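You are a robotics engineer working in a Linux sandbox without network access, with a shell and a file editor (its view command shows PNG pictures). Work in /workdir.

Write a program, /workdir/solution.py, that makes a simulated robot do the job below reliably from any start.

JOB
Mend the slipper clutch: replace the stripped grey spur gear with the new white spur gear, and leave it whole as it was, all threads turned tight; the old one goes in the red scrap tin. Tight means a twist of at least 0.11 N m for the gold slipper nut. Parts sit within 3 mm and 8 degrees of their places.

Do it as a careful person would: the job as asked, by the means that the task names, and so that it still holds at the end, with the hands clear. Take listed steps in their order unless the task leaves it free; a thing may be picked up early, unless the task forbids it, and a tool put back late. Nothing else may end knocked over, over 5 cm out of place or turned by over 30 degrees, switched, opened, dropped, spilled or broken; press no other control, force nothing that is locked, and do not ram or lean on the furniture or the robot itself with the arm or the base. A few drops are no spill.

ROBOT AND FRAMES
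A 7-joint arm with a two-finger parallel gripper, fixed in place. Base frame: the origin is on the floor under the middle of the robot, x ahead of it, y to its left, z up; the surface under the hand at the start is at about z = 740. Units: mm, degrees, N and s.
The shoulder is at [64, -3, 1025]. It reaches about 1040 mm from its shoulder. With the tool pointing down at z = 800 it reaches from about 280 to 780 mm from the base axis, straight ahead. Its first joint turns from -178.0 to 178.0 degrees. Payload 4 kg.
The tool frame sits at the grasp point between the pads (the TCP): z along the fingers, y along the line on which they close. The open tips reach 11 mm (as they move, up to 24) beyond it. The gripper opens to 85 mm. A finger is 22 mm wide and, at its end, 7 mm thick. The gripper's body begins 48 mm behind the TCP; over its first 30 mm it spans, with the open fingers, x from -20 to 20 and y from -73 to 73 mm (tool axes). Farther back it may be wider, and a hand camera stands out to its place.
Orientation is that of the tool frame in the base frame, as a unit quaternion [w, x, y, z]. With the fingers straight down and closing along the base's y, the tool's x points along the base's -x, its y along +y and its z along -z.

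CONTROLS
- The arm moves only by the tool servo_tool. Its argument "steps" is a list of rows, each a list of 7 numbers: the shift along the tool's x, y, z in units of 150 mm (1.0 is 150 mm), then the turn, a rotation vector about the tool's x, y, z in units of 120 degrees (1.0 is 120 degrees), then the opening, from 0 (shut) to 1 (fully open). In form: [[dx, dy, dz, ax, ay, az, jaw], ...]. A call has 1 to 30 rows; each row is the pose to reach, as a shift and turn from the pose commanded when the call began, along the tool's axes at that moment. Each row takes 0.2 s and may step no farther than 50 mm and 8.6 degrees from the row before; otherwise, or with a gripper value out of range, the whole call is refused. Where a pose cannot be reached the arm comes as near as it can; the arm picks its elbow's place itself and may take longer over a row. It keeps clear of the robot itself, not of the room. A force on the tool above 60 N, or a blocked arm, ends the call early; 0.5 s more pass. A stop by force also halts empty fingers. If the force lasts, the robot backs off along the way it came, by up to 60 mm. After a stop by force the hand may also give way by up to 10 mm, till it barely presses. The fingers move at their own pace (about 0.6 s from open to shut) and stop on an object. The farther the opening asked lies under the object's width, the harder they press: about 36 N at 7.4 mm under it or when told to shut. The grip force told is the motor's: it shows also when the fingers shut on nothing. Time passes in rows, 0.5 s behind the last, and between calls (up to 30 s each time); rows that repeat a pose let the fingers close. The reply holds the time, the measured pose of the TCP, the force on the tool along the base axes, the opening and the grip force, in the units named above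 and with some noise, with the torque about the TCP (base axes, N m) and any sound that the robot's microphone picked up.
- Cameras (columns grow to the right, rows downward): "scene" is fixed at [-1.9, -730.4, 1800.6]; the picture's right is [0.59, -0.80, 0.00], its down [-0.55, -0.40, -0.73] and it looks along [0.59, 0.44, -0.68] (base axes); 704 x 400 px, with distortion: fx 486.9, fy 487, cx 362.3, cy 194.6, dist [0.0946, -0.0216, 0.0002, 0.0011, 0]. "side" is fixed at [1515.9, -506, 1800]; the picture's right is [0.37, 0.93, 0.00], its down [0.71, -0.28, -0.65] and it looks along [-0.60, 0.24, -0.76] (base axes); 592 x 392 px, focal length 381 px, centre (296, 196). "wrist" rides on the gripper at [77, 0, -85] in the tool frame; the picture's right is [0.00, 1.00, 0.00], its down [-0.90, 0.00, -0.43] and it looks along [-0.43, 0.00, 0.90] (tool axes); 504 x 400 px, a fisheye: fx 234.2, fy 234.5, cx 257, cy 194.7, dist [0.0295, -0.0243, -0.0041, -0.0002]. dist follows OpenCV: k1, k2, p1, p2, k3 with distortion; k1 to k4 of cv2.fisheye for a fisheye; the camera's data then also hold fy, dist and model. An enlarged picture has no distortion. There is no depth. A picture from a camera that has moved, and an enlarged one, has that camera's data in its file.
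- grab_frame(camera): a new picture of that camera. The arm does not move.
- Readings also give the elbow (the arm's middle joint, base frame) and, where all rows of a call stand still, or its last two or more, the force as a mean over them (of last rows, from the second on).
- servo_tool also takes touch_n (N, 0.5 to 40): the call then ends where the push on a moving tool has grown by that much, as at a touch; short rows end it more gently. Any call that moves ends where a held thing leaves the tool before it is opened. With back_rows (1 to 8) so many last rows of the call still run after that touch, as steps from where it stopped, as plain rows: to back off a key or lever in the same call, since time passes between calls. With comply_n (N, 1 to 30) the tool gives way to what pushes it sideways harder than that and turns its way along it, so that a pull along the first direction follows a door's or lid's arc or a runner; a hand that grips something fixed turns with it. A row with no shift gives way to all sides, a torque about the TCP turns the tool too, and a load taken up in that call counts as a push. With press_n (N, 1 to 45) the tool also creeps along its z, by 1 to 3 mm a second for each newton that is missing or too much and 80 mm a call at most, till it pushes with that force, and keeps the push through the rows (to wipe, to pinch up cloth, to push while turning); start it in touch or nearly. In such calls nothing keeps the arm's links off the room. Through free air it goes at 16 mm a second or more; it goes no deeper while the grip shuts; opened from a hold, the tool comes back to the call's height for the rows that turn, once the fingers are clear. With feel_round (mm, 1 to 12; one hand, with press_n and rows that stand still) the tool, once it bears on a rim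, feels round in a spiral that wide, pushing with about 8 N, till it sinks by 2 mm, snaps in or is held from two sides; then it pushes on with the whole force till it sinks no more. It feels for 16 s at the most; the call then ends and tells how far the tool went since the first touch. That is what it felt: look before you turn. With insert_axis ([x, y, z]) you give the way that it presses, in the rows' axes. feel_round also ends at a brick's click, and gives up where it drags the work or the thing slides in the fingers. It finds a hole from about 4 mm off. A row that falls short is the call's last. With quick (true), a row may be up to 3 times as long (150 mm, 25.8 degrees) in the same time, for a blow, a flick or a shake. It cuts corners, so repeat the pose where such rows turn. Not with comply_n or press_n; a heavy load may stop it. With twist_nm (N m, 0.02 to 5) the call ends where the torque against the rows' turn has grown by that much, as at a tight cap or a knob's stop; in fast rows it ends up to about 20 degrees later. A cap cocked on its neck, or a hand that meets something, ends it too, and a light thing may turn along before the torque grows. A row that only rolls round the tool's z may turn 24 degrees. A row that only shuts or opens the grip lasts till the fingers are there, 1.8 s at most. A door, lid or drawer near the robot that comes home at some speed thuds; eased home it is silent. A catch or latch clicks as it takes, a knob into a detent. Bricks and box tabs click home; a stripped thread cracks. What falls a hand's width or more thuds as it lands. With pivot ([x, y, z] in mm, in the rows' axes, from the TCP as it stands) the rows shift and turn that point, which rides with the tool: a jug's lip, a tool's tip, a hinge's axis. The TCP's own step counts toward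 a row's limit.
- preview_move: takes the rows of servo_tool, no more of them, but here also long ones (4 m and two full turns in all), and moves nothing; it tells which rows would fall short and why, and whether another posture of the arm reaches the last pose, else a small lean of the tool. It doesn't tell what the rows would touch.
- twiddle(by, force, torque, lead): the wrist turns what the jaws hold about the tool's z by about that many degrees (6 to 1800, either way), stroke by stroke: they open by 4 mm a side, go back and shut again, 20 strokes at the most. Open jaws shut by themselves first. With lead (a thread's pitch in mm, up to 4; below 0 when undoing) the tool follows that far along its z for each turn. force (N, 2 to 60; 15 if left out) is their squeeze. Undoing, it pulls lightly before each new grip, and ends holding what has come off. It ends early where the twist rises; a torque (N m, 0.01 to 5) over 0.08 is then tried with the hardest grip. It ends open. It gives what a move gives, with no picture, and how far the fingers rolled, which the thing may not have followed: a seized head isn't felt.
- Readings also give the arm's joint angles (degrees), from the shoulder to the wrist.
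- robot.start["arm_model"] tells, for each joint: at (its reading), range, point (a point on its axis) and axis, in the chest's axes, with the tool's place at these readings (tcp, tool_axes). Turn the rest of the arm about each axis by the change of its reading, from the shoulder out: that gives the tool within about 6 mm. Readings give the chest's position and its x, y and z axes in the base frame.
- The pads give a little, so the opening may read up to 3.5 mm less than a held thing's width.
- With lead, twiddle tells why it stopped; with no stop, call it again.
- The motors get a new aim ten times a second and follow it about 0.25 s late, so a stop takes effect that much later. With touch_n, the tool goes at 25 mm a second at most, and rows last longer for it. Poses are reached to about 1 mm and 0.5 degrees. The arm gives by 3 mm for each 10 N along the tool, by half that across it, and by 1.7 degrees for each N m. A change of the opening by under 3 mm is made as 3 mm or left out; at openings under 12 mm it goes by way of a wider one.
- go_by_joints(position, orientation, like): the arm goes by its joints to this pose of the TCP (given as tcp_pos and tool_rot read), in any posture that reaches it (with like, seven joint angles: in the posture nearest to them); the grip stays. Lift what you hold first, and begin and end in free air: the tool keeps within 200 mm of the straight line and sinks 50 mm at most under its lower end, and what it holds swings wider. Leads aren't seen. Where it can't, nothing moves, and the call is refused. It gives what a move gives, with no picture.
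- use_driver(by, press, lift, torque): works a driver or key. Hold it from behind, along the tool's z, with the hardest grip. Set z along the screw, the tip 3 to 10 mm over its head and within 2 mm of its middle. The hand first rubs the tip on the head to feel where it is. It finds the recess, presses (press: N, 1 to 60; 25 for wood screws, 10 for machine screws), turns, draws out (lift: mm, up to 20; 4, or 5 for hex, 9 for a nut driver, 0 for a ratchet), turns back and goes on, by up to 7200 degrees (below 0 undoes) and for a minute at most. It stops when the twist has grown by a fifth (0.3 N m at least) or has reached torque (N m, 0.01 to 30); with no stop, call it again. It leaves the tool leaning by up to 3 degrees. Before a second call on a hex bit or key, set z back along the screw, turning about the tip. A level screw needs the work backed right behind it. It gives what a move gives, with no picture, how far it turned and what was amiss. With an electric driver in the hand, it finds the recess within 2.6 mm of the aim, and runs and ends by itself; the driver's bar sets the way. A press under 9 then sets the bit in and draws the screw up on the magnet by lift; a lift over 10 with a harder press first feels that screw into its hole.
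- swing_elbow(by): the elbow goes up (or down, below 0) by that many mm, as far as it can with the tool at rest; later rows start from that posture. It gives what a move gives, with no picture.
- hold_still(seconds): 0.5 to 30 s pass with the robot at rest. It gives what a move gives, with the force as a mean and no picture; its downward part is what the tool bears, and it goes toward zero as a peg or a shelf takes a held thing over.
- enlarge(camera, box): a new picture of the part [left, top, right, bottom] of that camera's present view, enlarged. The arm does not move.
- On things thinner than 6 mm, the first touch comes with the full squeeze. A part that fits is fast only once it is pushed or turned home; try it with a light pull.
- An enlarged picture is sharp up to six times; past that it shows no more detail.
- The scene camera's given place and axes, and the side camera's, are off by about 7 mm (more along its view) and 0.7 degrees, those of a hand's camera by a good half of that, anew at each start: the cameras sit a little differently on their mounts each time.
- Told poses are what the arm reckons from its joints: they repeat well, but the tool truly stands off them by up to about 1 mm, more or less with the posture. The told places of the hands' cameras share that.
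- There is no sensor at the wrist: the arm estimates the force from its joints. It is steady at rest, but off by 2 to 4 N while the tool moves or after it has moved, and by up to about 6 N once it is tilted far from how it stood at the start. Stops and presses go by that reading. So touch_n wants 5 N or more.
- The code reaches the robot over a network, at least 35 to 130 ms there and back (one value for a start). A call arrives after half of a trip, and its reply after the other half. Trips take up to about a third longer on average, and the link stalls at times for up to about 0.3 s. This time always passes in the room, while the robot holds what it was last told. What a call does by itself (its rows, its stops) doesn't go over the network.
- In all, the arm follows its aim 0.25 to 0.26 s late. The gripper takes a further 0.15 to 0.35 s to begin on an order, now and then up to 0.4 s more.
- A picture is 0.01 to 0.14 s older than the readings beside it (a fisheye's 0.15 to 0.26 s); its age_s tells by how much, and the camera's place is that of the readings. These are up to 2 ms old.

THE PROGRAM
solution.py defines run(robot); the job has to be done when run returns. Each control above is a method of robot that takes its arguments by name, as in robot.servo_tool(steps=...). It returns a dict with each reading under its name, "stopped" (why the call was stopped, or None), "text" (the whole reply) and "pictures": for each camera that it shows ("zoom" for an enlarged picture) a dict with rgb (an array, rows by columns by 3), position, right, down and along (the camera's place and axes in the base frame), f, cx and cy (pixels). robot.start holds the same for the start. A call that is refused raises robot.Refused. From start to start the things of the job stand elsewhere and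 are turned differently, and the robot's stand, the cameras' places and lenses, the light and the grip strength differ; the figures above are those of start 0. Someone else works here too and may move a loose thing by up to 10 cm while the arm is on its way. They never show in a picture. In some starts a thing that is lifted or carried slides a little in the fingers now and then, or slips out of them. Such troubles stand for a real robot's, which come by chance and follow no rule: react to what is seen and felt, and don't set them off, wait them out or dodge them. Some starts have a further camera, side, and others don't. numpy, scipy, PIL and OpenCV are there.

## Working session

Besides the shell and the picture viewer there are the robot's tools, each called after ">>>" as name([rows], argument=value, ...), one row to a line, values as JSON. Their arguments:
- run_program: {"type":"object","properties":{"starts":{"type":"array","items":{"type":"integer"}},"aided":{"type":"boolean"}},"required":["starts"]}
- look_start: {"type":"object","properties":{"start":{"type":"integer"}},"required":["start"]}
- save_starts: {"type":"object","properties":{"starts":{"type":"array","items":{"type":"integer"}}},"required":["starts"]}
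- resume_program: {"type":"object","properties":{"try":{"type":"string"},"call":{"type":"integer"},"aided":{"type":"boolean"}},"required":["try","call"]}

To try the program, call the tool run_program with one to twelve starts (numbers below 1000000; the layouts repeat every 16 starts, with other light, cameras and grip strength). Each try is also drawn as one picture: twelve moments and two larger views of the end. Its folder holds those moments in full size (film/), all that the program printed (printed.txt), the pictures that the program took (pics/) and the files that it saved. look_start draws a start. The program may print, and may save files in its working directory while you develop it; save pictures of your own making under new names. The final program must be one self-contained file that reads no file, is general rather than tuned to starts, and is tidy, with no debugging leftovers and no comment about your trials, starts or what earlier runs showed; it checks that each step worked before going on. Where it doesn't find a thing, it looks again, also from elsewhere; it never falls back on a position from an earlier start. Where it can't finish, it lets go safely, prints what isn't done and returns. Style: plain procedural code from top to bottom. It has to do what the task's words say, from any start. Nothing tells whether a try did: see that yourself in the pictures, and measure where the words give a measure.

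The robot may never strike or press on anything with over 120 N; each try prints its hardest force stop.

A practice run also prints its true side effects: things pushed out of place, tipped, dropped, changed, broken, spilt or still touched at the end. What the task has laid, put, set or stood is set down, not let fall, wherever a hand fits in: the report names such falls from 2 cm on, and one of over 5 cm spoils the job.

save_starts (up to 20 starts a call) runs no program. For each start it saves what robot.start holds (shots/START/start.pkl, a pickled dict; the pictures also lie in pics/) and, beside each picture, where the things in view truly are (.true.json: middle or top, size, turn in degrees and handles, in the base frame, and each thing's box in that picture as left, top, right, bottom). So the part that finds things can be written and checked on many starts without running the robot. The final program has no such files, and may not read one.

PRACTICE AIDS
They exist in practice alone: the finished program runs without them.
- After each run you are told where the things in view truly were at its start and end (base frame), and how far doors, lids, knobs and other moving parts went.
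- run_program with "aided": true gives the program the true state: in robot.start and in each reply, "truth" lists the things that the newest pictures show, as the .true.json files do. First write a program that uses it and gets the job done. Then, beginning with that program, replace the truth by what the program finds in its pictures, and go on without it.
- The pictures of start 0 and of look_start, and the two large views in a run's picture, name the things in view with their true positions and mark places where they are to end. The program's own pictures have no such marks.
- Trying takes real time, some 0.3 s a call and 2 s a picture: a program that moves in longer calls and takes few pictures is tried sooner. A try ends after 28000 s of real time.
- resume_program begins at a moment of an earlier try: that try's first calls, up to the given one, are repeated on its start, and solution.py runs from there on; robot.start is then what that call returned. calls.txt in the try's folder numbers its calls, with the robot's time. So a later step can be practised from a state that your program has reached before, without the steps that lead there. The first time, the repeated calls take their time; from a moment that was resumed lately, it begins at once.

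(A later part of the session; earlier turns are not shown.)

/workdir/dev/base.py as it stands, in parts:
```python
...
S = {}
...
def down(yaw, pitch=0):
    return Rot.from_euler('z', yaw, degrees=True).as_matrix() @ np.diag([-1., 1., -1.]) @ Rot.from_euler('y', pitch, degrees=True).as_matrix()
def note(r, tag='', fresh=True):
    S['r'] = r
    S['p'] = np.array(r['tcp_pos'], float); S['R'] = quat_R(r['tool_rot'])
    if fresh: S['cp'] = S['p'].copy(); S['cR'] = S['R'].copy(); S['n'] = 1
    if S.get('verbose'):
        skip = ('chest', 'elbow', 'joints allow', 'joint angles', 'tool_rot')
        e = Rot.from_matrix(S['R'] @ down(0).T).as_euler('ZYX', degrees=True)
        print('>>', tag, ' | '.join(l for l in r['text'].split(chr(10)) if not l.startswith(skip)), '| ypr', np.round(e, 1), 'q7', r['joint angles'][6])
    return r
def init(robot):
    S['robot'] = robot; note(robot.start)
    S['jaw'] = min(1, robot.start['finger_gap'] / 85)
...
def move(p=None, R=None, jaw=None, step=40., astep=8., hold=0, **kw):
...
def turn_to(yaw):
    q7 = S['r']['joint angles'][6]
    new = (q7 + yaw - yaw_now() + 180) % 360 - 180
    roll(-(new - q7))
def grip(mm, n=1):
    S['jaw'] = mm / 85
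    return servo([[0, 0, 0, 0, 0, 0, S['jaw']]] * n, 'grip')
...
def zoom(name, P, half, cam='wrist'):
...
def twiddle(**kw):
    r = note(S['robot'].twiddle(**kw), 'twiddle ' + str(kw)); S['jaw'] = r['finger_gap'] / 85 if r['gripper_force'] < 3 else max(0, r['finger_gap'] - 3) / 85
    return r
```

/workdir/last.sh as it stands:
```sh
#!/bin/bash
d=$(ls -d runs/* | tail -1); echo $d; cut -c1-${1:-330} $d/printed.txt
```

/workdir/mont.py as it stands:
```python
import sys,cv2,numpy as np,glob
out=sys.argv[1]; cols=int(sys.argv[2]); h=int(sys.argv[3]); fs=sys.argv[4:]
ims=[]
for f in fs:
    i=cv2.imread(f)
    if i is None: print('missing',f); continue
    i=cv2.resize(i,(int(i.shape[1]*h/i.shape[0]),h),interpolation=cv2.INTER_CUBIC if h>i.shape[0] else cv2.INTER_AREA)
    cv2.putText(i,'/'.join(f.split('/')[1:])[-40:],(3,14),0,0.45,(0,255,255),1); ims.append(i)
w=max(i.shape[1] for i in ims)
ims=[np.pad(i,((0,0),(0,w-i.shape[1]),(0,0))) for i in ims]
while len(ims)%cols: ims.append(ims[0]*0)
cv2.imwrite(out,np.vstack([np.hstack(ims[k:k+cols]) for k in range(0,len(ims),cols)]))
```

```bash
cd /workdir; ./last.sh 500 | head -16; python3 mont.py m.png 3 500 runs/007_start0/{c1,n1,n2,n3_0,n3_1,n3_2}.png
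```

```text
runs/007_start0
>> roll time: 3.1 | tcp_pos: [326.4, 323.7, 1037.4] | wrist_force: [1.0, -0.4, 0.5] | moment: [0.03, 0.3, -0.02] | finger_gap: 85.1 | gripper_force: 0.0 | ypr [-1.8e+02  2.0e-01  1.0e-01] q7 -7.1
>> [562. 433. 950.] time: 5.9 | tcp_pos: [561.2, 433.2, 951.2] | wrist_force: [0.9, -1.0, -1.4] | moment: [-0.01, 0.3, -0.12] | finger_gap: 55.2 | gripper_force: 0.2 | ypr [1.8e+02 0.0e+00 1.0e-01] q7 -22.2
>> [562. 433. 872.] time: 7.6 | tcp_pos: [561.8, 433.3, 871.5] | wrist_force: [0.3, 2.1, 1.1] | moment: [-0.34, 0.22, -0.08] | finger_gap: 55.2 | gripper_force: 0.0 | ypr [ 1.8e+02 -1.0e-01  1.0e-01] q7 -17.2
>> grip time: 9.3 | tcp_pos: [562.1, 432.4, 872.5] | wrist_force: [0.9, -1.9, 0.7] | mean force: [0.43, -0.77, 0.75] | moment: [-0.15, 0.37, -0.12] | finger_gap: 35.2 | gripper_force: 36.1 | ypr [ 1.8e+02 -1.0e-01  2.0e-01] q7 -17.3
>> [562. 433. 882.] time: 11.8 | tcp_pos: [562.8, 432.7, 881.5] | wrist_force: [0.6, 0.6, -0.3] | moment: [-0.08, 0.22, -0.05] | finger_gap: 35.2 | gripper_force: 35.6 | heard: pop | ypr [ 1.8e+02 -1.0e-01  1.0e-01] q7 -17.7
>> [562. 433. 950.] time: 13.4 | tcp_pos: [562.5, 432.5, 949.9] | wrist_force: [1.0, 1.0, 0.3] | moment: [-0.27, 0.36, -0.1] | finger_gap: 35.2 | gripper_force: 35.8 | ypr [ 1.8e+02  2.0e-01 -1.0e-01] q7 -22.0
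>> [440. 365. 950.] time: 15.5 | tcp_pos: [440.8, 364.9, 950.2] | wrist_force: [1.1, 0.6, 0.1] | moment: [-0.07, 0.19, 0.01] | finger_gap: 35.2 | gripper_force: 36.1 | ypr [ 1.8e+02  2.0e-01 -1.0e-01] q7 -4.3
>> [440. 365. 815.] time: 18.2 | tcp_pos: [440.7, 365.4, 814.4] | wrist_force: [0.2, 0.9, 0.7] | moment: [-0.21, 0.11, 0.07] | finger_gap: 35.2 | gripper_force: 36.1 | ypr [ 1.8e+02  2.0e-01 -1.0e-01] q7 2.1
>> [440. 365. 795.] time: 21.9 | tcp_pos: [439.5, 365.2, 803.5] | wrist_force: [0.3, 0.8, 1.0] | moment: [-0.1, 0.28, 0.05] | finger_gap: 35.2 | gripper_force: 36.0 | stopped in row 15: the force on the tool changed by as much as was asked; the commanded pose now lies on the row's line, as far along as the tool got | ypr [ 1.8e+02  2.0e-01 -1.0e-01] q7 2.5
>> grip time: 23.2 | tcp_pos: [439.5, 365.3, 803.5] | wrist_force: [0.5, 0.7, 1.1] | mean force: [0.32, 0.72, 1.18] | moment: [-0.1, 0.29, 0.05] | finger_gap: 54.7 | gripper_force: 0.1 | ypr [ 1.8e+02  2.0e-01 -1.0e-01] q7 2.5
>> [440. 365. 950.] time: 25.3 | tcp_pos: [441.5, 365.2, 949.0] | wrist_force: [0.5, 0.2, 0.4] | moment: [-0.28, 0.25, -0.08] | finger_gap: 54.7 | gripper_force: 0.0 | ypr [179.9   0.    0. ] q7 -4.9
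  truth [('r gear', [350.0, 385.0, 761.0], 0.0, 0, [758.0, 764.0]), (' cover', [446.0, 365.0, 775.0], -4.0, 0, [750.0, 800.0])]
>> [562. 433. 950.] time: 27.6 | tcp_pos: [561.8, 433.6, 950.8] | wrist_force: [1.7, -1.3, 0.5] | moment: [0.09, 0.51, -0.07] | finger_gap: 30.1 | gripper_force: 0.0 | ypr [1.799e+02 0.000e+00 1.000e-01] q7 -22.5
>> [562. 433. 900.] time: 28.7 | tcp_pos: [561.6, 433.2, 900.4] | wrist_force: [2.8, -0.3, -0.2] | moment: [-0.15, 0.53, -0.03] | finger_gap: 30.1 | gripper_force: 0.2 | ypr [ 1.8e+02 -2.0e-01  1.0e-01] q7 -19.2
  truth [('r gear', [350.0, 385.0, 761.0], 0.0, 0, [758.0, 764.0]), (' plate', [562.0, 433.0, 837.0], 0.0, 0, [834.0, 840.0]), ('spring', [562.0, 433.0, 846.0], 0.0, 0, [840.0, 852.0]), ('er nut', [562.0, 433.0, 857.0], 0.0, 0, [852.0, 862.0]), (' cover', [446.0, 365.0, 775.0], -4.0, 0, [750.0, 800.0]), ('r gear', [562.0, 433.0, 831.0], 0.0, 0, [828.0, 834.0])]
```

View /workdir/m.png

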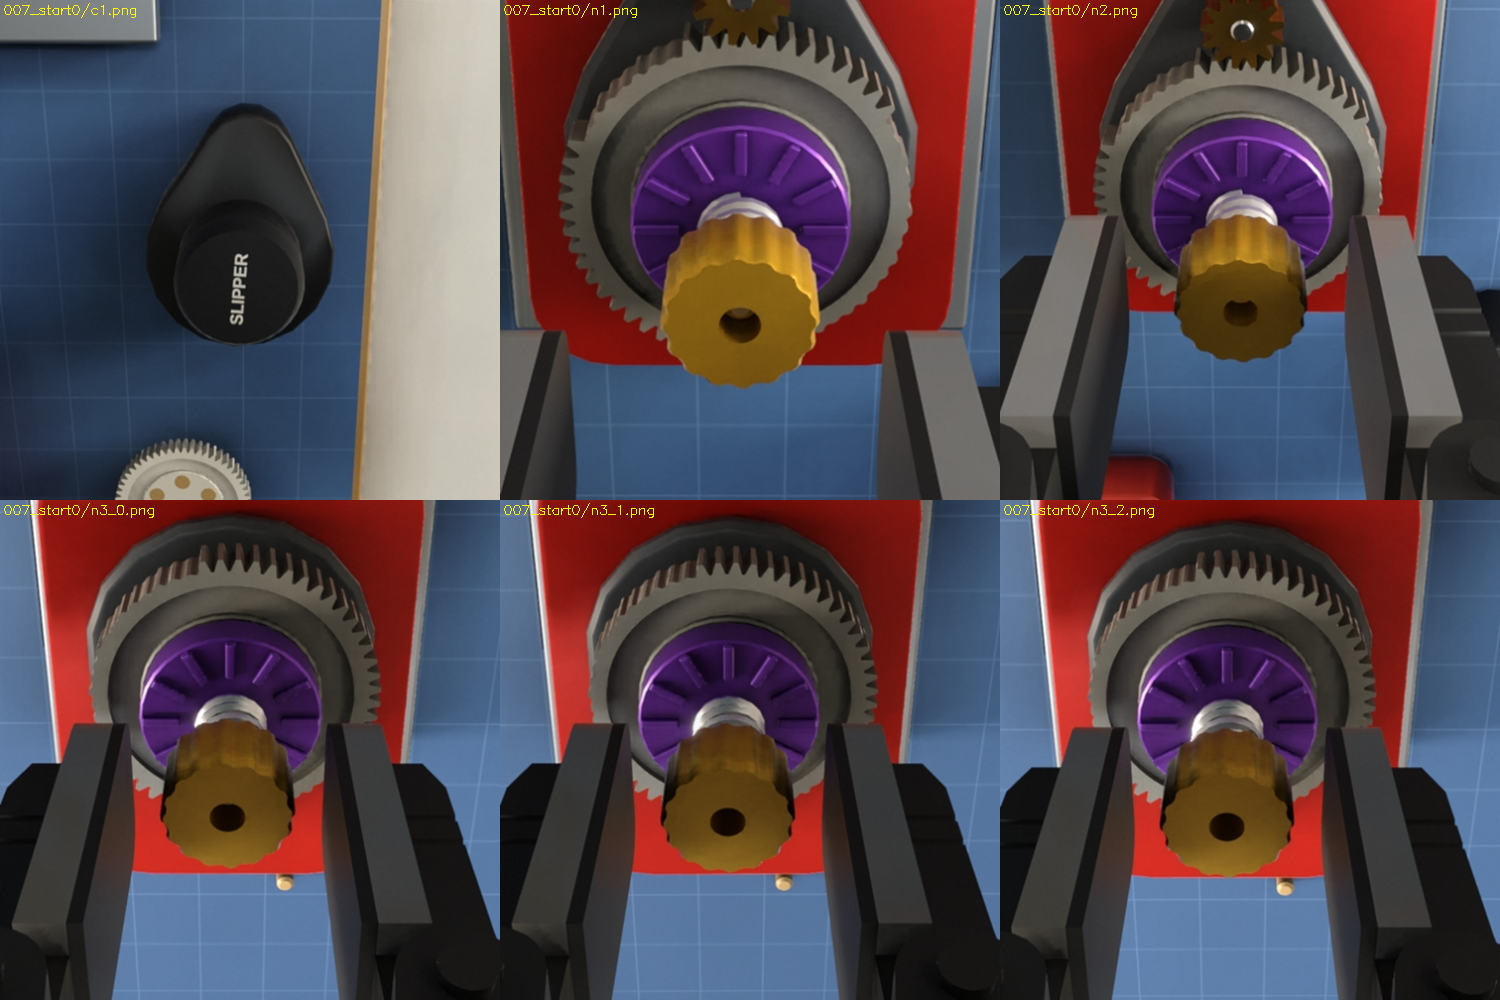

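```bash
cd /workdir; cat runs/007_start0/calls.txt | tail -4; sed -i "s/'| ypr', np.round(e, 1)/'| ypr', np.round(e, 1).tolist()/" dev/base.py; cat > dev/e1.py <<'E'
def run(robot):
    init(robot); S['verbose']=1
    for i in range(4):
        r = twiddle(by=-720, lead=-0.7, force=30)
        print(r.keys())
        zoom('n3_%d' % i, [562,433,850], 60)
        if r['gripper_force'] > 3: break
    move(S['p'] + [0,0,30], step=5)
    zoom('n4', [562,433,860], 60)
E
cat dev/base.py dev/e1.py > solution.py
```

```text
20 96.3 s twiddle
21 96.3 s enlarge
22 133.4 s twiddle
23 133.4 s enlarge
```

>>> resume_program(try="runs/007_start0", call=22, aided=true)

```text
start 0: the program ran to its end; ended at 240 s after 7 calls; force stops 0; side effects: sp nut is still touched; picture: runs/008_start0/film.png
truly, at the start (base frame, mm): new white spur gear middle [350.0, 385.0, 761.0], turned 0.0 degrees; black gear cover middle [569.0, 433.0, 843.0], turned 0.0 degrees; red scrap tin top [374.0, 495.0, 754.0], turned 0.0 degrees; white spring divider middle [262.0, 398.0, 753.0], turned 0.0 degrees; short blue spring middle [209.0, 398.0, 758.0], turned 0.0 degrees; gold spring cup middle [262.0, 458.0, 754.0], turned 0.0 degrees; long red spring middle [209.0, 458.0, 765.0], turned 0.0 degrees; red scrap tin middle [374.0, 495.0, 759.0], turned 0.0 degrees; gold shock body middle [155.0, 455.0, 767.0], turned 0.0 degrees; black rod end middle [235.0, 516.0, 761.0], turned 0.0 degrees; test gearbox middle [562.0, 433.0, 804.0], turned 0.0 degrees; blue parts board middle [562.0, 433.0, 751.0], turned 0.0 degrees; shock stand middle [52.0, 458.0, 767.0], turned 0.0 degrees; grey parts board middle [52.0, 458.0, 753.0], turned 0.0 degrees
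truly, at the end (base frame, mm): new white spur gear middle [350.0, 385.0, 761.0], turned 0.0 degrees; purple pressure plate middle [562.0, 433.0, 837.0], turned 0.0 degrees; slipper spring middle [562.0, 433.0, 846.0], turned 0.0 degrees; gold slipper nut middle [562.0, 432.0, 896.0], turned 22.0 degrees; black gear cover middle [446.0, 365.0, 775.0], turned -4.0 degrees; stripped grey spur gear middle [562.0, 433.0, 831.0], turned 0.0 degrees; red scrap tin top [374.0, 495.0, 754.0], turned 0.0 degrees; test gearbox middle [562.0, 433.0, 804.0], turned 0.0 degrees; blue parts board middle [562.0, 433.0, 751.0], turned 0.0 degrees; red scrap tin middle [374.0, 495.0, 759.0], turned 0.0 degrees; slipper clutch leaflet middle [533.0, 715.0, 873.0], turned -3.0 degrees; gold spring cup middle [262.0, 458.0, 754.0], turned 0.0 degrees; white spring divider middle [262.0, 398.0, 753.0], turned 0.0 degrees; black rod end middle [235.0, 516.0, 761.0], turned 0.0 degrees; long red spring middle [209.0, 458.0, 765.0], turned 0.0 degrees; gold shock body middle [155.0, 455.0, 767.0], turned 0.0 degrees
>> twiddle {'by': -720, 'lead': -0.7, 'force': 30} time: 202.4 | tcp_pos: [562.1, 431.8, 880.3] | wrist_force: [-0.3, 1.2, -1.4] | mean force: [-0.29, 1.23, -1.34] | moment: [-0.38, 0.09, -0.11] | finger_gap: 25.6 | gripper_force: 0.1 | fingers rolled: -720.0 | strokes: 5 | ypr [0.3, 0.3, -0.1] q7 130.5
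dict_keys(['stopped', 'text', 'time', 'tcp_pos', 'tool_rot', 'wrist_force', 'mean force', 'moment', 'finger_gap', 'gripper_force', 'joint angles', 'elbow', 'chest position', 'chest axes', 'fingers rolled', 'strokes', 'truth', 'pictures'])
  truth [('r gear', [350.0, 385.0, 761.0], 0.0, 0, [758.0, 764.0]), (' plate', [562.0, 433.0, 837.0], 0.0, 0, [834.0, 840.0]), ('spring', [562.0, 433.0, 846.0], 0.0, 0, [840.0, 852.0]), ('er nut', [562.0, 433.0, 861.0], -3.0, 0, [856.0, 866.0]), (' cover', [446.0, 365.0, 775.0], -4.0, 0, [750.0, 800.0]), ('r gear', [562.0, 433.0, 831.0], 0.0, 0, [828.0, 834.0])]
>> twiddle {'by': -720, 'lead': -0.7, 'force': 30} time: 237.6 | tcp_pos: [562.6, 431.8, 885.3] | wrist_force: [1.8, -1.0, -0.5] | moment: [0.18, 0.35, -0.11] | finger_gap: 16.8 | gripper_force: 35.8 | fingers rolled: -390.0 | strokes: 3 | stopped: it has come off its thread and is still held | ypr [30.1, 0.4, -0.1] q7 158.3
dict_keys(['stopped', 'text', 'time', 'tcp_pos', 'tool_rot', 'wrist_force', 'moment', 'finger_gap', 'gripper_force', 'joint angles', 'elbow', 'chest position', 'chest axes', 'fingers rolled', 'strokes', 'truth', 'pictures'])
  truth [('r gear', [350.0, 385.0, 761.0], 0.0, 0, [758.0, 764.0]), (' plate', [562.0, 433.0, 837.0], 0.0, 0, [834.0, 840.0]), ('spring', [562.0, 433.0, 846.0], 0.0, 0, [840.0, 852.0]), ('er nut', [562.0, 433.0, 867.0], 22.0, 0, [862.0, 872.0]), (' cover', [446.0, 365.0, 775.0], -4.0, 0, [750.0, 800.0]), ('r gear', [562.0, 433.0, 831.0], 0.0, 0, [828.0, 834.0])]
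>> [562.6 431.8 915.3] time: 239.6 | tcp_pos: [562.7, 431.5, 915.0] | wrist_force: [-0.9, -1.2, -1.6] | moment: [0.05, 0.24, -0.1] | finger_gap: 16.8 | gripper_force: 22.1 | ypr [30.1, 0.4, -0.1] q7 159.2
  truth [('r gear', [350.0, 385.0, 761.0], 0.0, 0, [758.0, 764.0]), (' plate', [562.0, 433.0, 837.0], 0.0, 0, [834.0, 840.0]), ('spring', [562.0, 433.0, 846.0], 0.0, 0, [840.0, 852.0]), ('er nut', [562.0, 432.0, 896.0], 22.0, 0, [891.0, 901.0]), (' cover', [446.0, 365.0, 775.0], -4.0, 0, [750.0, 800.0]), ('r gear', [562.0, 433.0, 831.0], 0.0, 0, [828.0, 834.0])]
```

```bash
cd /workdir; cat runs/008_start0/calls.txt | tail -4; cat > dev/e1.py <<'E'
def put(xy, z, D, opening, name):
    move([*xy, 930], D)
    move([*xy, z + 10], D, step=25)
    move([*xy, z - 3], D, step=1, touch_n=5)
    zoom(name + '_down', [*xy, 755], 60)
    grip(opening)
    move([*xy, z + 40], D, step=10)
    zoom(name + '_left', [*xy, 755], 50)
    move([*xy, 930], D)
def take(xy, z, D, opening, squeeze, name, up=40):
    move([*xy, 930], D, jaw=opening)
    move([*xy, z + 30], D, step=25)
    zoom(name + '_over', [*xy, z - 20], 50)
    move([*xy, z], D, step=6)
    grip(squeeze)
    zoom(name + '_grip', [*xy, z - 20], 60)
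    move([*xy, z + up], D, step=4)
    zoom(name + '_up', [*xy, z - 20 + up], 60)
    move([*xy, 930], D)
def run(robot):
    init(robot); S['verbose']=1; S['jaw'] = 10 / 85
    D = down(180); A = [562, 433]
    move([562, 433, 930])
    turn_to(180)
    put([450, 440], 775, D, 30, 'nut')
    take(A, 867, D, 25, 9, 'spr')
    put([450, 500], 777, D, 25, 'spr')
    take(A, 859, D, 40, 24, 'pl')
    put([520, 350], 775, D, 40, 'pl')
    take(A, 849, D, 58, 41, 'old')
    move([562, 380, 900], D)
    zoom('bare', [562, 433, 835], 60)
    put([374, 495], 775, D, 54, 'old')
E
cat dev/base.py dev/e1.py > solution.py
```

```text
26 237.6 s twiddle
27 237.6 s enlarge
28 239.6 s servo_tool
29 239.7 s enlarge
```

>>> resume_program(try="runs/008_start0", call=28, aided=true)

```text
start 0: the program ran to its end; ended at 321 s after 64 calls; force stops 0; side effects: sp tin is still touched; picture: runs/009_start0/film.png
truly, at the start (base frame, mm): new white spur gear middle [350.0, 385.0, 761.0], turned 0.0 degrees; black gear cover middle [569.0, 433.0, 843.0], turned 0.0 degrees; red scrap tin top [374.0, 495.0, 754.0], turned 0.0 degrees; white spring divider middle [262.0, 398.0, 753.0], turned 0.0 degrees; short blue spring middle [209.0, 398.0, 758.0], turned 0.0 degrees; gold spring cup middle [262.0, 458.0, 754.0], turned 0.0 degrees; long red spring middle [209.0, 458.0, 765.0], turned 0.0 degrees; red scrap tin middle [374.0, 495.0, 759.0], turned 0.0 degrees; gold shock body middle [155.0, 455.0, 767.0], turned 0.0 degrees; black rod end middle [235.0, 516.0, 761.0], turned 0.0 degrees; test gearbox middle [562.0, 433.0, 804.0], turned 0.0 degrees; blue parts board middle [562.0, 433.0, 751.0], turned 0.0 degrees; shock stand middle [52.0, 458.0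, 767.0], turned 0.0 degrees; grey parts board middle [52.0, 458.0, 753.0], turned 0.0 degrees
truly, at the end (base frame, mm): new white spur gear middle [350.0, 385.0, 761.0], turned 0.0 degrees; purple pressure plate middle [521.0, 351.0, 753.0], turned 1.0 degrees; slipper spring middle [450.0, 500.0, 756.0], turned 0.0 degrees; gold slipper nut middle [451.0, 442.0, 755.0], turned 171.0 degrees; black gear cover middle [446.0, 365.0, 775.0], turned -4.0 degrees; stripped grey spur gear middle [373.0, 496.0, 911.0], turned 0.0 degrees; red scrap tin top [373.0, 496.0, 908.0], turned 0.0 degrees; red scrap tin middle [373.0, 496.0, 913.0], turned 0.0 degrees; gold spring cup middle [262.0, 458.0, 754.0], turned 0.0 degrees; black rod end middle [235.0, 516.0, 761.0], turned 0.0 degrees; white spring divider middle [262.0, 398.0, 753.0], turned 0.0 degrees; long red spring middle [209.0, 458.0, 765.0], turned 0.0 degrees; test gearbox middle [562.0, 433.0, 804.0], turned 0.0 degrees; short blue spring middle [209.0, 398.0, 758.0], turned 0.0 degrees; blue parts board middle [562.0, 433.0, 751.0], turned 0.0 degrees; gold shock body middle [155.0, 455.0, 767.0], turned 0.0 degrees
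 | wrist_force: [2.1, -0.2, 0.9] | moment: [-0.04, 0.54, 0.08] | finger_gap: 44.5 | gripper_force: 17.6 | ypr [179.9, -0.1, -0.1] q7 -21.0
  truth [('r gear', [350.0, 385.0, 761.0], 0.0, 0, [758.0, 764.0]), (' plate', [521.0, 351.0, 753.0], 1.0, 0, [750.0, 756.0]), ('spring', [450.0, 500.0, 756.0], 0.0, 0, [750.0, 762.0]), ('er nut', [451.0, 442.0, 755.0], 171.0, 0, [750.0, 760.0]), (' cover', [446.0, 365.0, 775.0], -4.0, 0, [750.0, 800.0]), ('r gear', [562.0, 381.0, 882.0], 0.0, 1, [878.0, 886.0])]
>> [374. 495. 930.] time: 312.3 | tcp_pos: [374.5, 495.0, 930.2] | wrist_force: [2.1, 0.4, -0.5] | moment: [-0.1, 0.42, 0.06] | finger_gap: 44.5 | gripper_force: 17.4 | ypr [179.8, 0.1, -0.0] q7 -39.9
>> [374. 495. 785.] time: 314.1 | tcp_pos: [374.3, 494.3, 784.9] | wrist_force: [0.4, -0.3, -0.2] | moment: [-0.14, 0.29, 0.09] | finger_gap: 44.5 | gripper_force: 17.9 | ypr [179.8, -0.1, 0.0] q7 -35.1
>> [374. 495. 772.] time: 317.2 | tcp_pos: [373.9, 494.7, 776.2] | wrist_force: [-0.7, -2.0, 1.3] | moment: [0.09, 0.13, 0.1] | finger_gap: 44.5 | gripper_force: 17.1 | stopped in row 13: the force on the tool changed by as much as was asked; the commanded pose now lies on the row's line, as far along as the tool got | ypr [179.9, -0.1, 0.0] q7 -35.0
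  truth [('r gear', [350.0, 385.0, 761.0], 0.0, 0, [758.0, 764.0]), (' plate', [521.0, 351.0, 753.0], 1.0, 0, [750.0, 756.0]), ('er nut', [451.0, 442.0, 755.0], 171.0, 0, [750.0, 760.0]), (' cover', [446.0, 365.0, 775.0], -4.0, 0, [750.0, 800.0]), ('r gear', [374.0, 495.0, 758.0], 0.0, 1, [754.0, 761.0])]
>> grip time: 318.4 | tcp_pos: [373.8, 494.6, 775.8] | wrist_force: [-0.8, -2.0, 0.1] | mean force: [-0.72, -1.94, 0.43] | moment: [0.11, 0.13, 0.11] | finger_gap: 53.6 | gripper_force: 0.0 | ypr [179.9, -0.1, 0.0] q7 -35.0
>> [374. 495. 815.] time: 319.8 | tcp_pos: [373.7, 494.9, 815.0] | wrist_force: [0.6, -0.3, -0.5] | moment: [0.0, 0.4, -0.01] | finger_gap: 53.6 | gripper_force: 0.0 | ypr [-179.7, 0.0, 0.0] q7 -36.0
  truth [('r gear', [350.0, 385.0, 761.0], 0.0, 0, [758.0, 764.0]), (' plate', [521.0, 351.0, 753.0], 1.0, 0, [750.0, 756.0]), ('er nut', [451.0, 442.0, 755.0], 171.0, 0, [750.0, 760.0]), (' cover', [446.0, 365.0, 775.0], -4.0, 0, [750.0, 800.0]), ('r gear', [374.0, 496.0, 797.0], 0.0, 0, [794.0, 800.0])]
>> [374. 495. 930.] time: 321.0 | tcp_pos: [373.0, 494.8, 929.5] | wrist_force: [0.3, 1.1, -0.4] | moment: [-0.2, 0.19, 0.05] | finger_gap: 53.6 | gripper_force: 0.0 | ypr [179.9, 0.1, -0.1] q7 -39.9
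```

```bash
cd /workdir; ./last.sh 260 | grep -v truth | grep -E "grip time|stopped|775|777" | cut -c1-200; python3 mont.py m.png 5 400 runs/009_start0/{nut_down,nut_left,spr_over,spr_grip,spr_up,spr_down,spr_left,pl_over,pl_grip,pl_up,pl_down,pl_left,old_over,old_grip,old_up,bare,old_down,old_left}.png
```

```text
>> grip time: 252.1 | tcp_pos: [450.3, 441.0, 773.3] | wrist_force: [-0.1, 1.7, 5.1] | mean force: [0.53, 1.03, 4.71] | moment: [-0.15, 0.26, 0.08] | finger_gap: 29.6 | gripper_force: 0.1 | ypr [179.9
>> grip time: 260.2 | tcp_pos: [562.1, 432.8, 867.1] | wrist_force: [2.1, 0.6, 0.6] | mean force: [2.04, 0.18, 0.81] | moment: [-0.14, 0.41, 0.23] | finger_gap: 10.9 | gripper_force: 19.6 | ypr [179.9
>> [450. 500. 774.] time: 272.0 | tcp_pos: [449.9, 499.5, 776.7] | wrist_force: [1.6, 0.8, 1.4] | moment: [-0.15, 0.41, 0.03] | finger_gap: 10.9 | gripper_force: 19.2 | stopped in row 13: the force on
>> grip time: 273.2 | tcp_pos: [450.0, 499.6, 776.7] | wrist_force: [1.8, 1.0, 1.1] | mean force: [1.72, 0.96, 1.13] | moment: [-0.16, 0.4, 0.03] | finger_gap: 25.3 | gripper_force: 0.0 | ypr [-180.0,
>> grip time: 282.8 | tcp_pos: [562.2, 432.5, 858.9] | wrist_force: [2.0, 0.0, -0.3] | mean force: [2.39, 0.66, 0.47] | moment: [-0.06, 0.36, 0.02] | finger_gap: 26.9 | gripper_force: 17.9 | ypr [-179
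>> [520. 350. 772.] time: 294.4 | tcp_pos: [520.7, 350.1, 775.9] | wrist_force: [1.3, -1.8, 1.7] | moment: [0.15, 0.38, 0.12] | finger_gap: 26.9 | gripper_force: 17.3 | stopped in row 12: the force on
>> grip time: 295.6 | tcp_pos: [520.4, 346.0, 774.5] | wrist_force: [-0.7, -6.7, -0.9] | mean force: [-0.07, -4.71, 0.38] | moment: [0.31, 0.33, 0.12] | finger_gap: 39.2 | gripper_force: 0.0 | ypr [17
>> grip time: 305.1 | tcp_pos: [561.8, 432.5, 849.8] | wrist_force: [-0.9, -0.8, 2.0] | mean force: [0.1, 0.09, 1.36] | moment: [-0.3, 0.46, -0.04] | finger_gap: 44.5 | gripper_force: 17.5 | ypr [179.
>> [374. 495. 772.] time: 317.2 | tcp_pos: [373.9, 494.7, 776.2] | wrist_force: [-0.7, -2.0, 1.3] | moment: [0.09, 0.13, 0.1] | finger_gap: 44.5 | gripper_force: 17.1 | stopped in row 13: the force on
>> grip time: 318.4 | tcp_pos: [373.8, 494.6, 775.8] | wrist_force: [-0.8, -2.0, 0.1] | mean force: [-0.72, -1.94, 0.43] | moment: [0.11, 0.13, 0.11] | finger_gap: 53.6 | gripper_force: 0.0 | ypr [179
```

View /workdir/m.png

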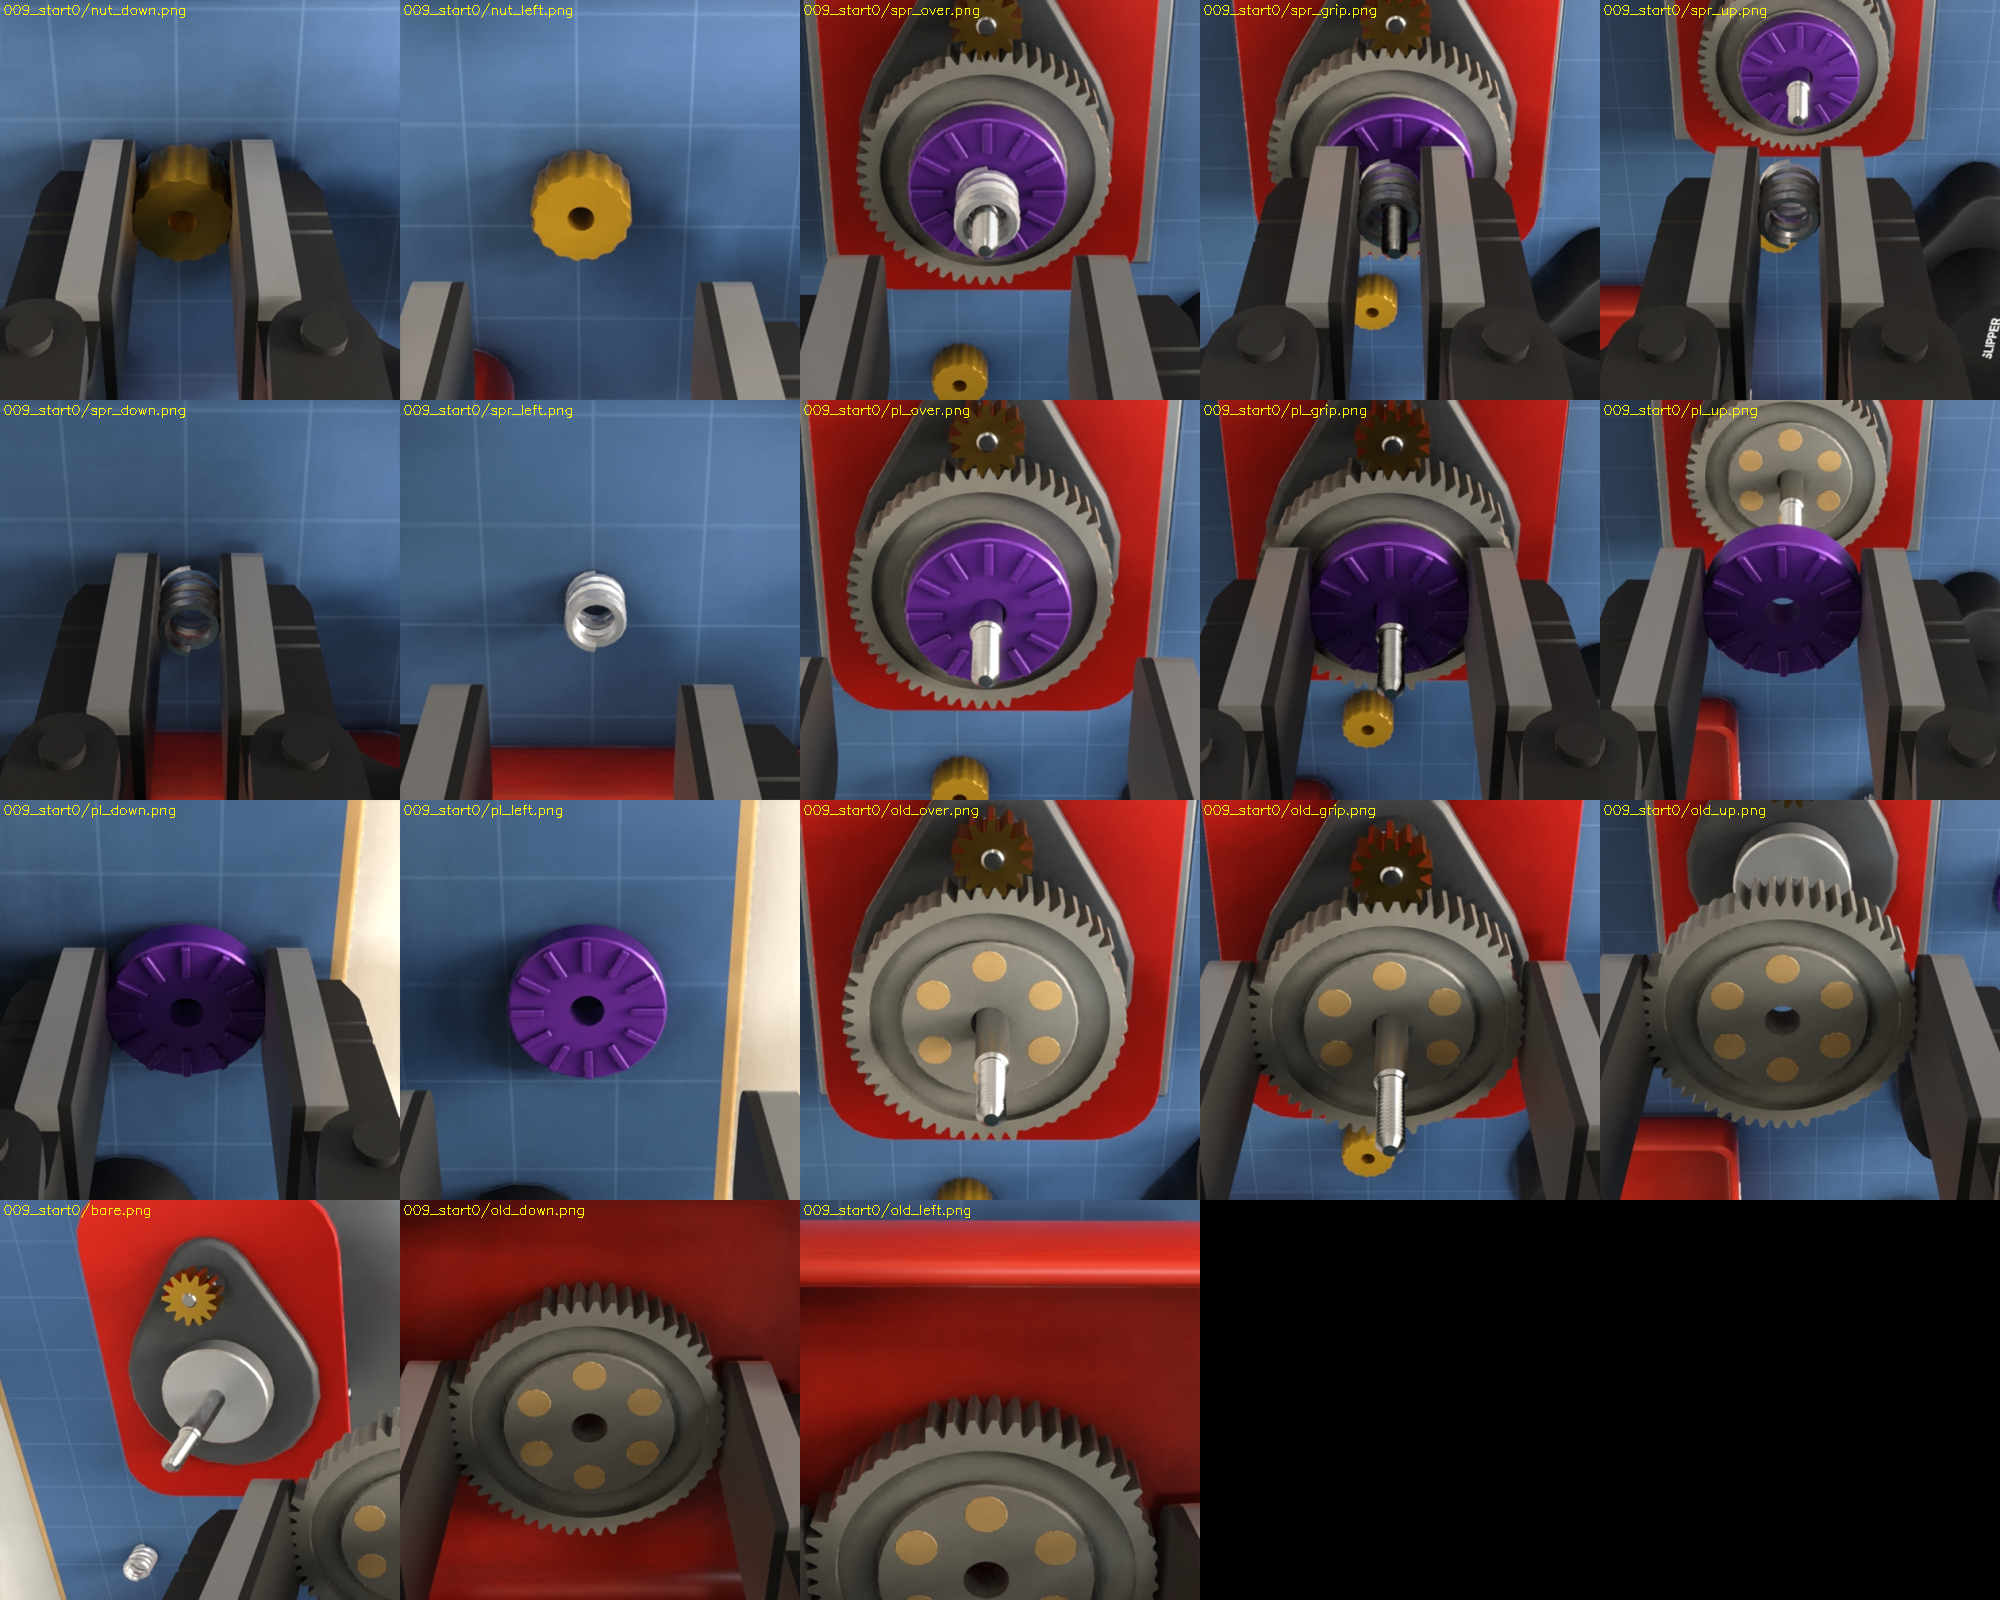

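```bash
cd /workdir; tail -12 runs/009_start0/calls.txt; python3 - <<'E'
s=open('dev/e1.py').read()
s=s[:s.index('def run')]
open('dev/base.py','a').write(s)
open('dev/e1.py','w').write('''
def fit(xy, z, D, opening, name):
    move([*xy, 930], D)
    move([*xy, z + 34], D, step=25)
    zoom(name + '_above', [*xy, z+10], 60)
    move([*xy, z - 3], D, step=2, touch_n=8)
    zoom(name + '_fit', [*xy, z-20], 60)
    grip(opening)
    move([*xy, z + 40], D, step=10)
    zoom(name + '_fitted', [*xy, z-20], 50)
def run(robot):
    init(robot); S['verbose']=1; S['jaw'] = 41 / 85
    D = down(180); A = [562, 433]
    move([374, 495, 930], D)
    turn_to(270)
    put([374, 495], 776, down(270), 50, 'old')
    move([350, 385, 930])
    turn_to(180)
    take([350, 385], 779, D, 58, 41, 'new')
    fit(A, 849, D, 52, 'new')
    take([521, 351], 775.5, down(180), 34, 24, 'pl')
    fit(A, 859, D, 35, 'pl')
    take([450, 500], 777, D, 25, 9, 'spr')
    fit(A, 867, D, 20, 'spr')
    take([451, 442], 775.5, D, 30, 12, 'nut')
    move([*A, 895], D)
    zoom('nut_above', [*A, 865], 60)
    move([*A, 878], D, step=1, touch_n=5)
    zoom('nut_on', [*A, 865], 60)
''')
E
cat dev/base.py dev/e1.py > solution.py
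```

```text
81 308.6 s enlarge
82 309.5 s servo_tool
83 310.5 s servo_tool
84 310.6 s enlarge
85 312.3 s servo_tool
86 314.1 s servo_tool
87 317.2 s servo_tool
88 317.2 s enlarge
89 318.4 s servo_tool
90 319.8 s servo_tool
91 319.8 s enlarge
92 321.0 s servo_tool
```

>>> resume_program(try="runs/009_start0", call=83, aided=true)

```text
start 0: the program ran to its end; ended at 401 s after 77 calls; force stops 0; side effects: sp nut is still touched; picture: runs/010_start0/film.png
truly, at the start (base frame, mm): new white spur gear middle [350.0, 385.0, 761.0], turned 0.0 degrees; black gear cover middle [569.0, 433.0, 843.0], turned 0.0 degrees; red scrap tin top [374.0, 495.0, 754.0], turned 0.0 degrees; white spring divider middle [262.0, 398.0, 753.0], turned 0.0 degrees; short blue spring middle [209.0, 398.0, 758.0], turned 0.0 degrees; gold spring cup middle [262.0, 458.0, 754.0], turned 0.0 degrees; long red spring middle [209.0, 458.0, 765.0], turned 0.0 degrees; red scrap tin middle [374.0, 495.0, 759.0], turned 0.0 degrees; gold shock body middle [155.0, 455.0, 767.0], turned 0.0 degrees; black rod end middle [235.0, 516.0, 761.0], turned 0.0 degrees; test gearbox middle [562.0, 433.0, 804.0], turned 0.0 degrees; blue parts board middle [562.0, 433.0, 751.0], turned 0.0 degrees; shock stand middle [52.0, 458.0, 767.0], turned 0.0 degrees; grey parts board middle [52.0, 458.0, 753.0], turned 0.0 degrees
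truly, at the end (base frame, mm): new white spur gear middle [562.0, 433.0, 831.0], turned 0.0 degrees; purple pressure plate middle [372.0, 497.0, 763.0], turned 90.0 degrees; gold slipper nut middle [562.0, 433.0, 862.0], turned 166.0 degrees; black gear cover middle [446.0, 365.0, 775.0], turned -4.0 degrees; stripped grey spur gear middle [372.0, 497.0, 757.0], turned 90.0 degrees; red scrap tin top [374.0, 495.0, 754.0], turned 0.0 degrees; test gearbox middle [562.0, 433.0, 804.0], turned 0.0 degrees; blue parts board middle [562.0, 433.0, 751.0], turned 0.0 degrees; red scrap tin middle [374.0, 495.0, 759.0], turned 0.0 degrees; slipper clutch leaflet middle [533.0, 715.0, 873.0], turned -3.0 degrees; gold spring cup middle [262.0, 458.0, 754.0], turned 0.0 degrees; white spring divider middle [262.0, 398.0, 753.0], turned 0.0 degrees; long red spring middle [209.0, 458.0, 765.0], turned 0.0 degrees; short blue spring middle [209.0, 398.0, 758.0], turned 0.0 degrees; gold shock body middle [155.0, 455.0, 767.0], turned 0.0 degrees
16.3 | gripper_force: 18.0 | ypr [180.0, 0.0, 0.0] q7 -26.8
  truth [('r gear', [562.0, 433.0, 831.0], 0.0, 0, [828.0, 834.0]), (' plate', [372.0, 497.0, 763.0], 90.0, 0, [760.0, 766.0]), ('spring', [372.0, 497.0, 772.0], 90.0, 0, [766.0, 778.0]), ('er nut', [451.0, 442.0, 756.0], 165.0, 1, [751.0, 761.0]), (' cover', [446.0, 365.0, 775.0], -4.0, 0, [750.0, 800.0]), ('r gear', [372.0, 497.0, 757.0], 90.0, 0, [754.0, 760.0])]
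>> [451.  442.  815.5] time: 394.5 | tcp_pos: [451.3, 442.3, 815.6] | wrist_force: [-0.6, 1.4, 0.7] | moment: [-0.37, 0.05, -0.06] | finger_gap: 16.3 | gripper_force: 18.0 | ypr [180.0, 0.0, -0.1] q7 -28.2
  truth [('r gear', [562.0, 433.0, 831.0], 0.0, 0, [828.0, 834.0]), (' plate', [372.0, 497.0, 763.0], 90.0, 0, [760.0, 766.0]), ('spring', [372.0, 497.0, 772.0], 90.0, 0, [766.0, 778.0]), ('er nut', [451.0, 443.0, 796.0], 165.0, 1, [791.0, 801.0]), (' cover', [446.0, 365.0, 775.0], -4.0, 0, [750.0, 800.0]), ('r gear', [372.0, 497.0, 757.0], 90.0, 0, [754.0, 760.0])]
>> [451. 442. 930.] time: 395.8 | tcp_pos: [450.6, 441.8, 930.0] | wrist_force: [0.7, -0.2, 0.0] | moment: [-0.03, 0.11, 0.23] | finger_gap: 16.3 | gripper_force: 17.8 | ypr [180.0, 0.0, 0.0] q7 -31.6
>> [562. 433. 895.] time: 396.9 | tcp_pos: [561.7, 433.4, 894.2] | wrist_force: [1.6, -0.1, -0.5] | moment: [-0.14, 0.32, 0.17] | finger_gap: 16.3 | gripper_force: 17.7 | ypr [-179.9, -0.2, -0.1] q7 -28.6
  truth [('r gear', [562.0, 433.0, 831.0], 0.0, 0, [828.0, 834.0]), (' plate', [372.0, 497.0, 763.0], 90.0, 0, [760.0, 766.0]), ('spring', [372.0, 497.0, 772.0], 90.0, 0, [766.0, 778.0]), ('er nut', [562.0, 434.0, 875.0], 166.0, 1, [870.0, 880.0]), (' cover', [446.0, 365.0, 775.0], -4.0, 0, [750.0, 800.0]), ('r gear', [372.0, 497.0, 757.0], 90.0, 0, [754.0, 760.0])]
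>> [562. 433. 878.] time: 400.7 | tcp_pos: [561.9, 432.2, 881.1] | wrist_force: [1.4, -0.4, 1.8] | moment: [-0.11, 0.3, 0.16] | finger_gap: 16.3 | gripper_force: 17.2 | stopped in row 16: the force on the tool changed by as much as was asked; the commanded pose now lies on the row's line, as far along as the tool got | ypr [180.0, 0.0, 0.0] q7 -28.3
  truth [('r gear', [562.0, 433.0, 831.0], 0.0, 0, [828.0, 834.0]), (' plate', [372.0, 497.0, 763.0], 90.0, 0, [760.0, 766.0]), ('spring', [372.0, 497.0, 772.0], 90.0, 0, [766.0, 778.0]), ('er nut', [562.0, 433.0, 862.0], 166.0, 0, [857.0, 867.0]), (' cover', [446.0, 365.0, 775.0], -4.0, 0, [750.0, 800.0]), ('r gear', [372.0, 497.0, 757.0], 90.0, 0, [754.0, 760.0])]
```

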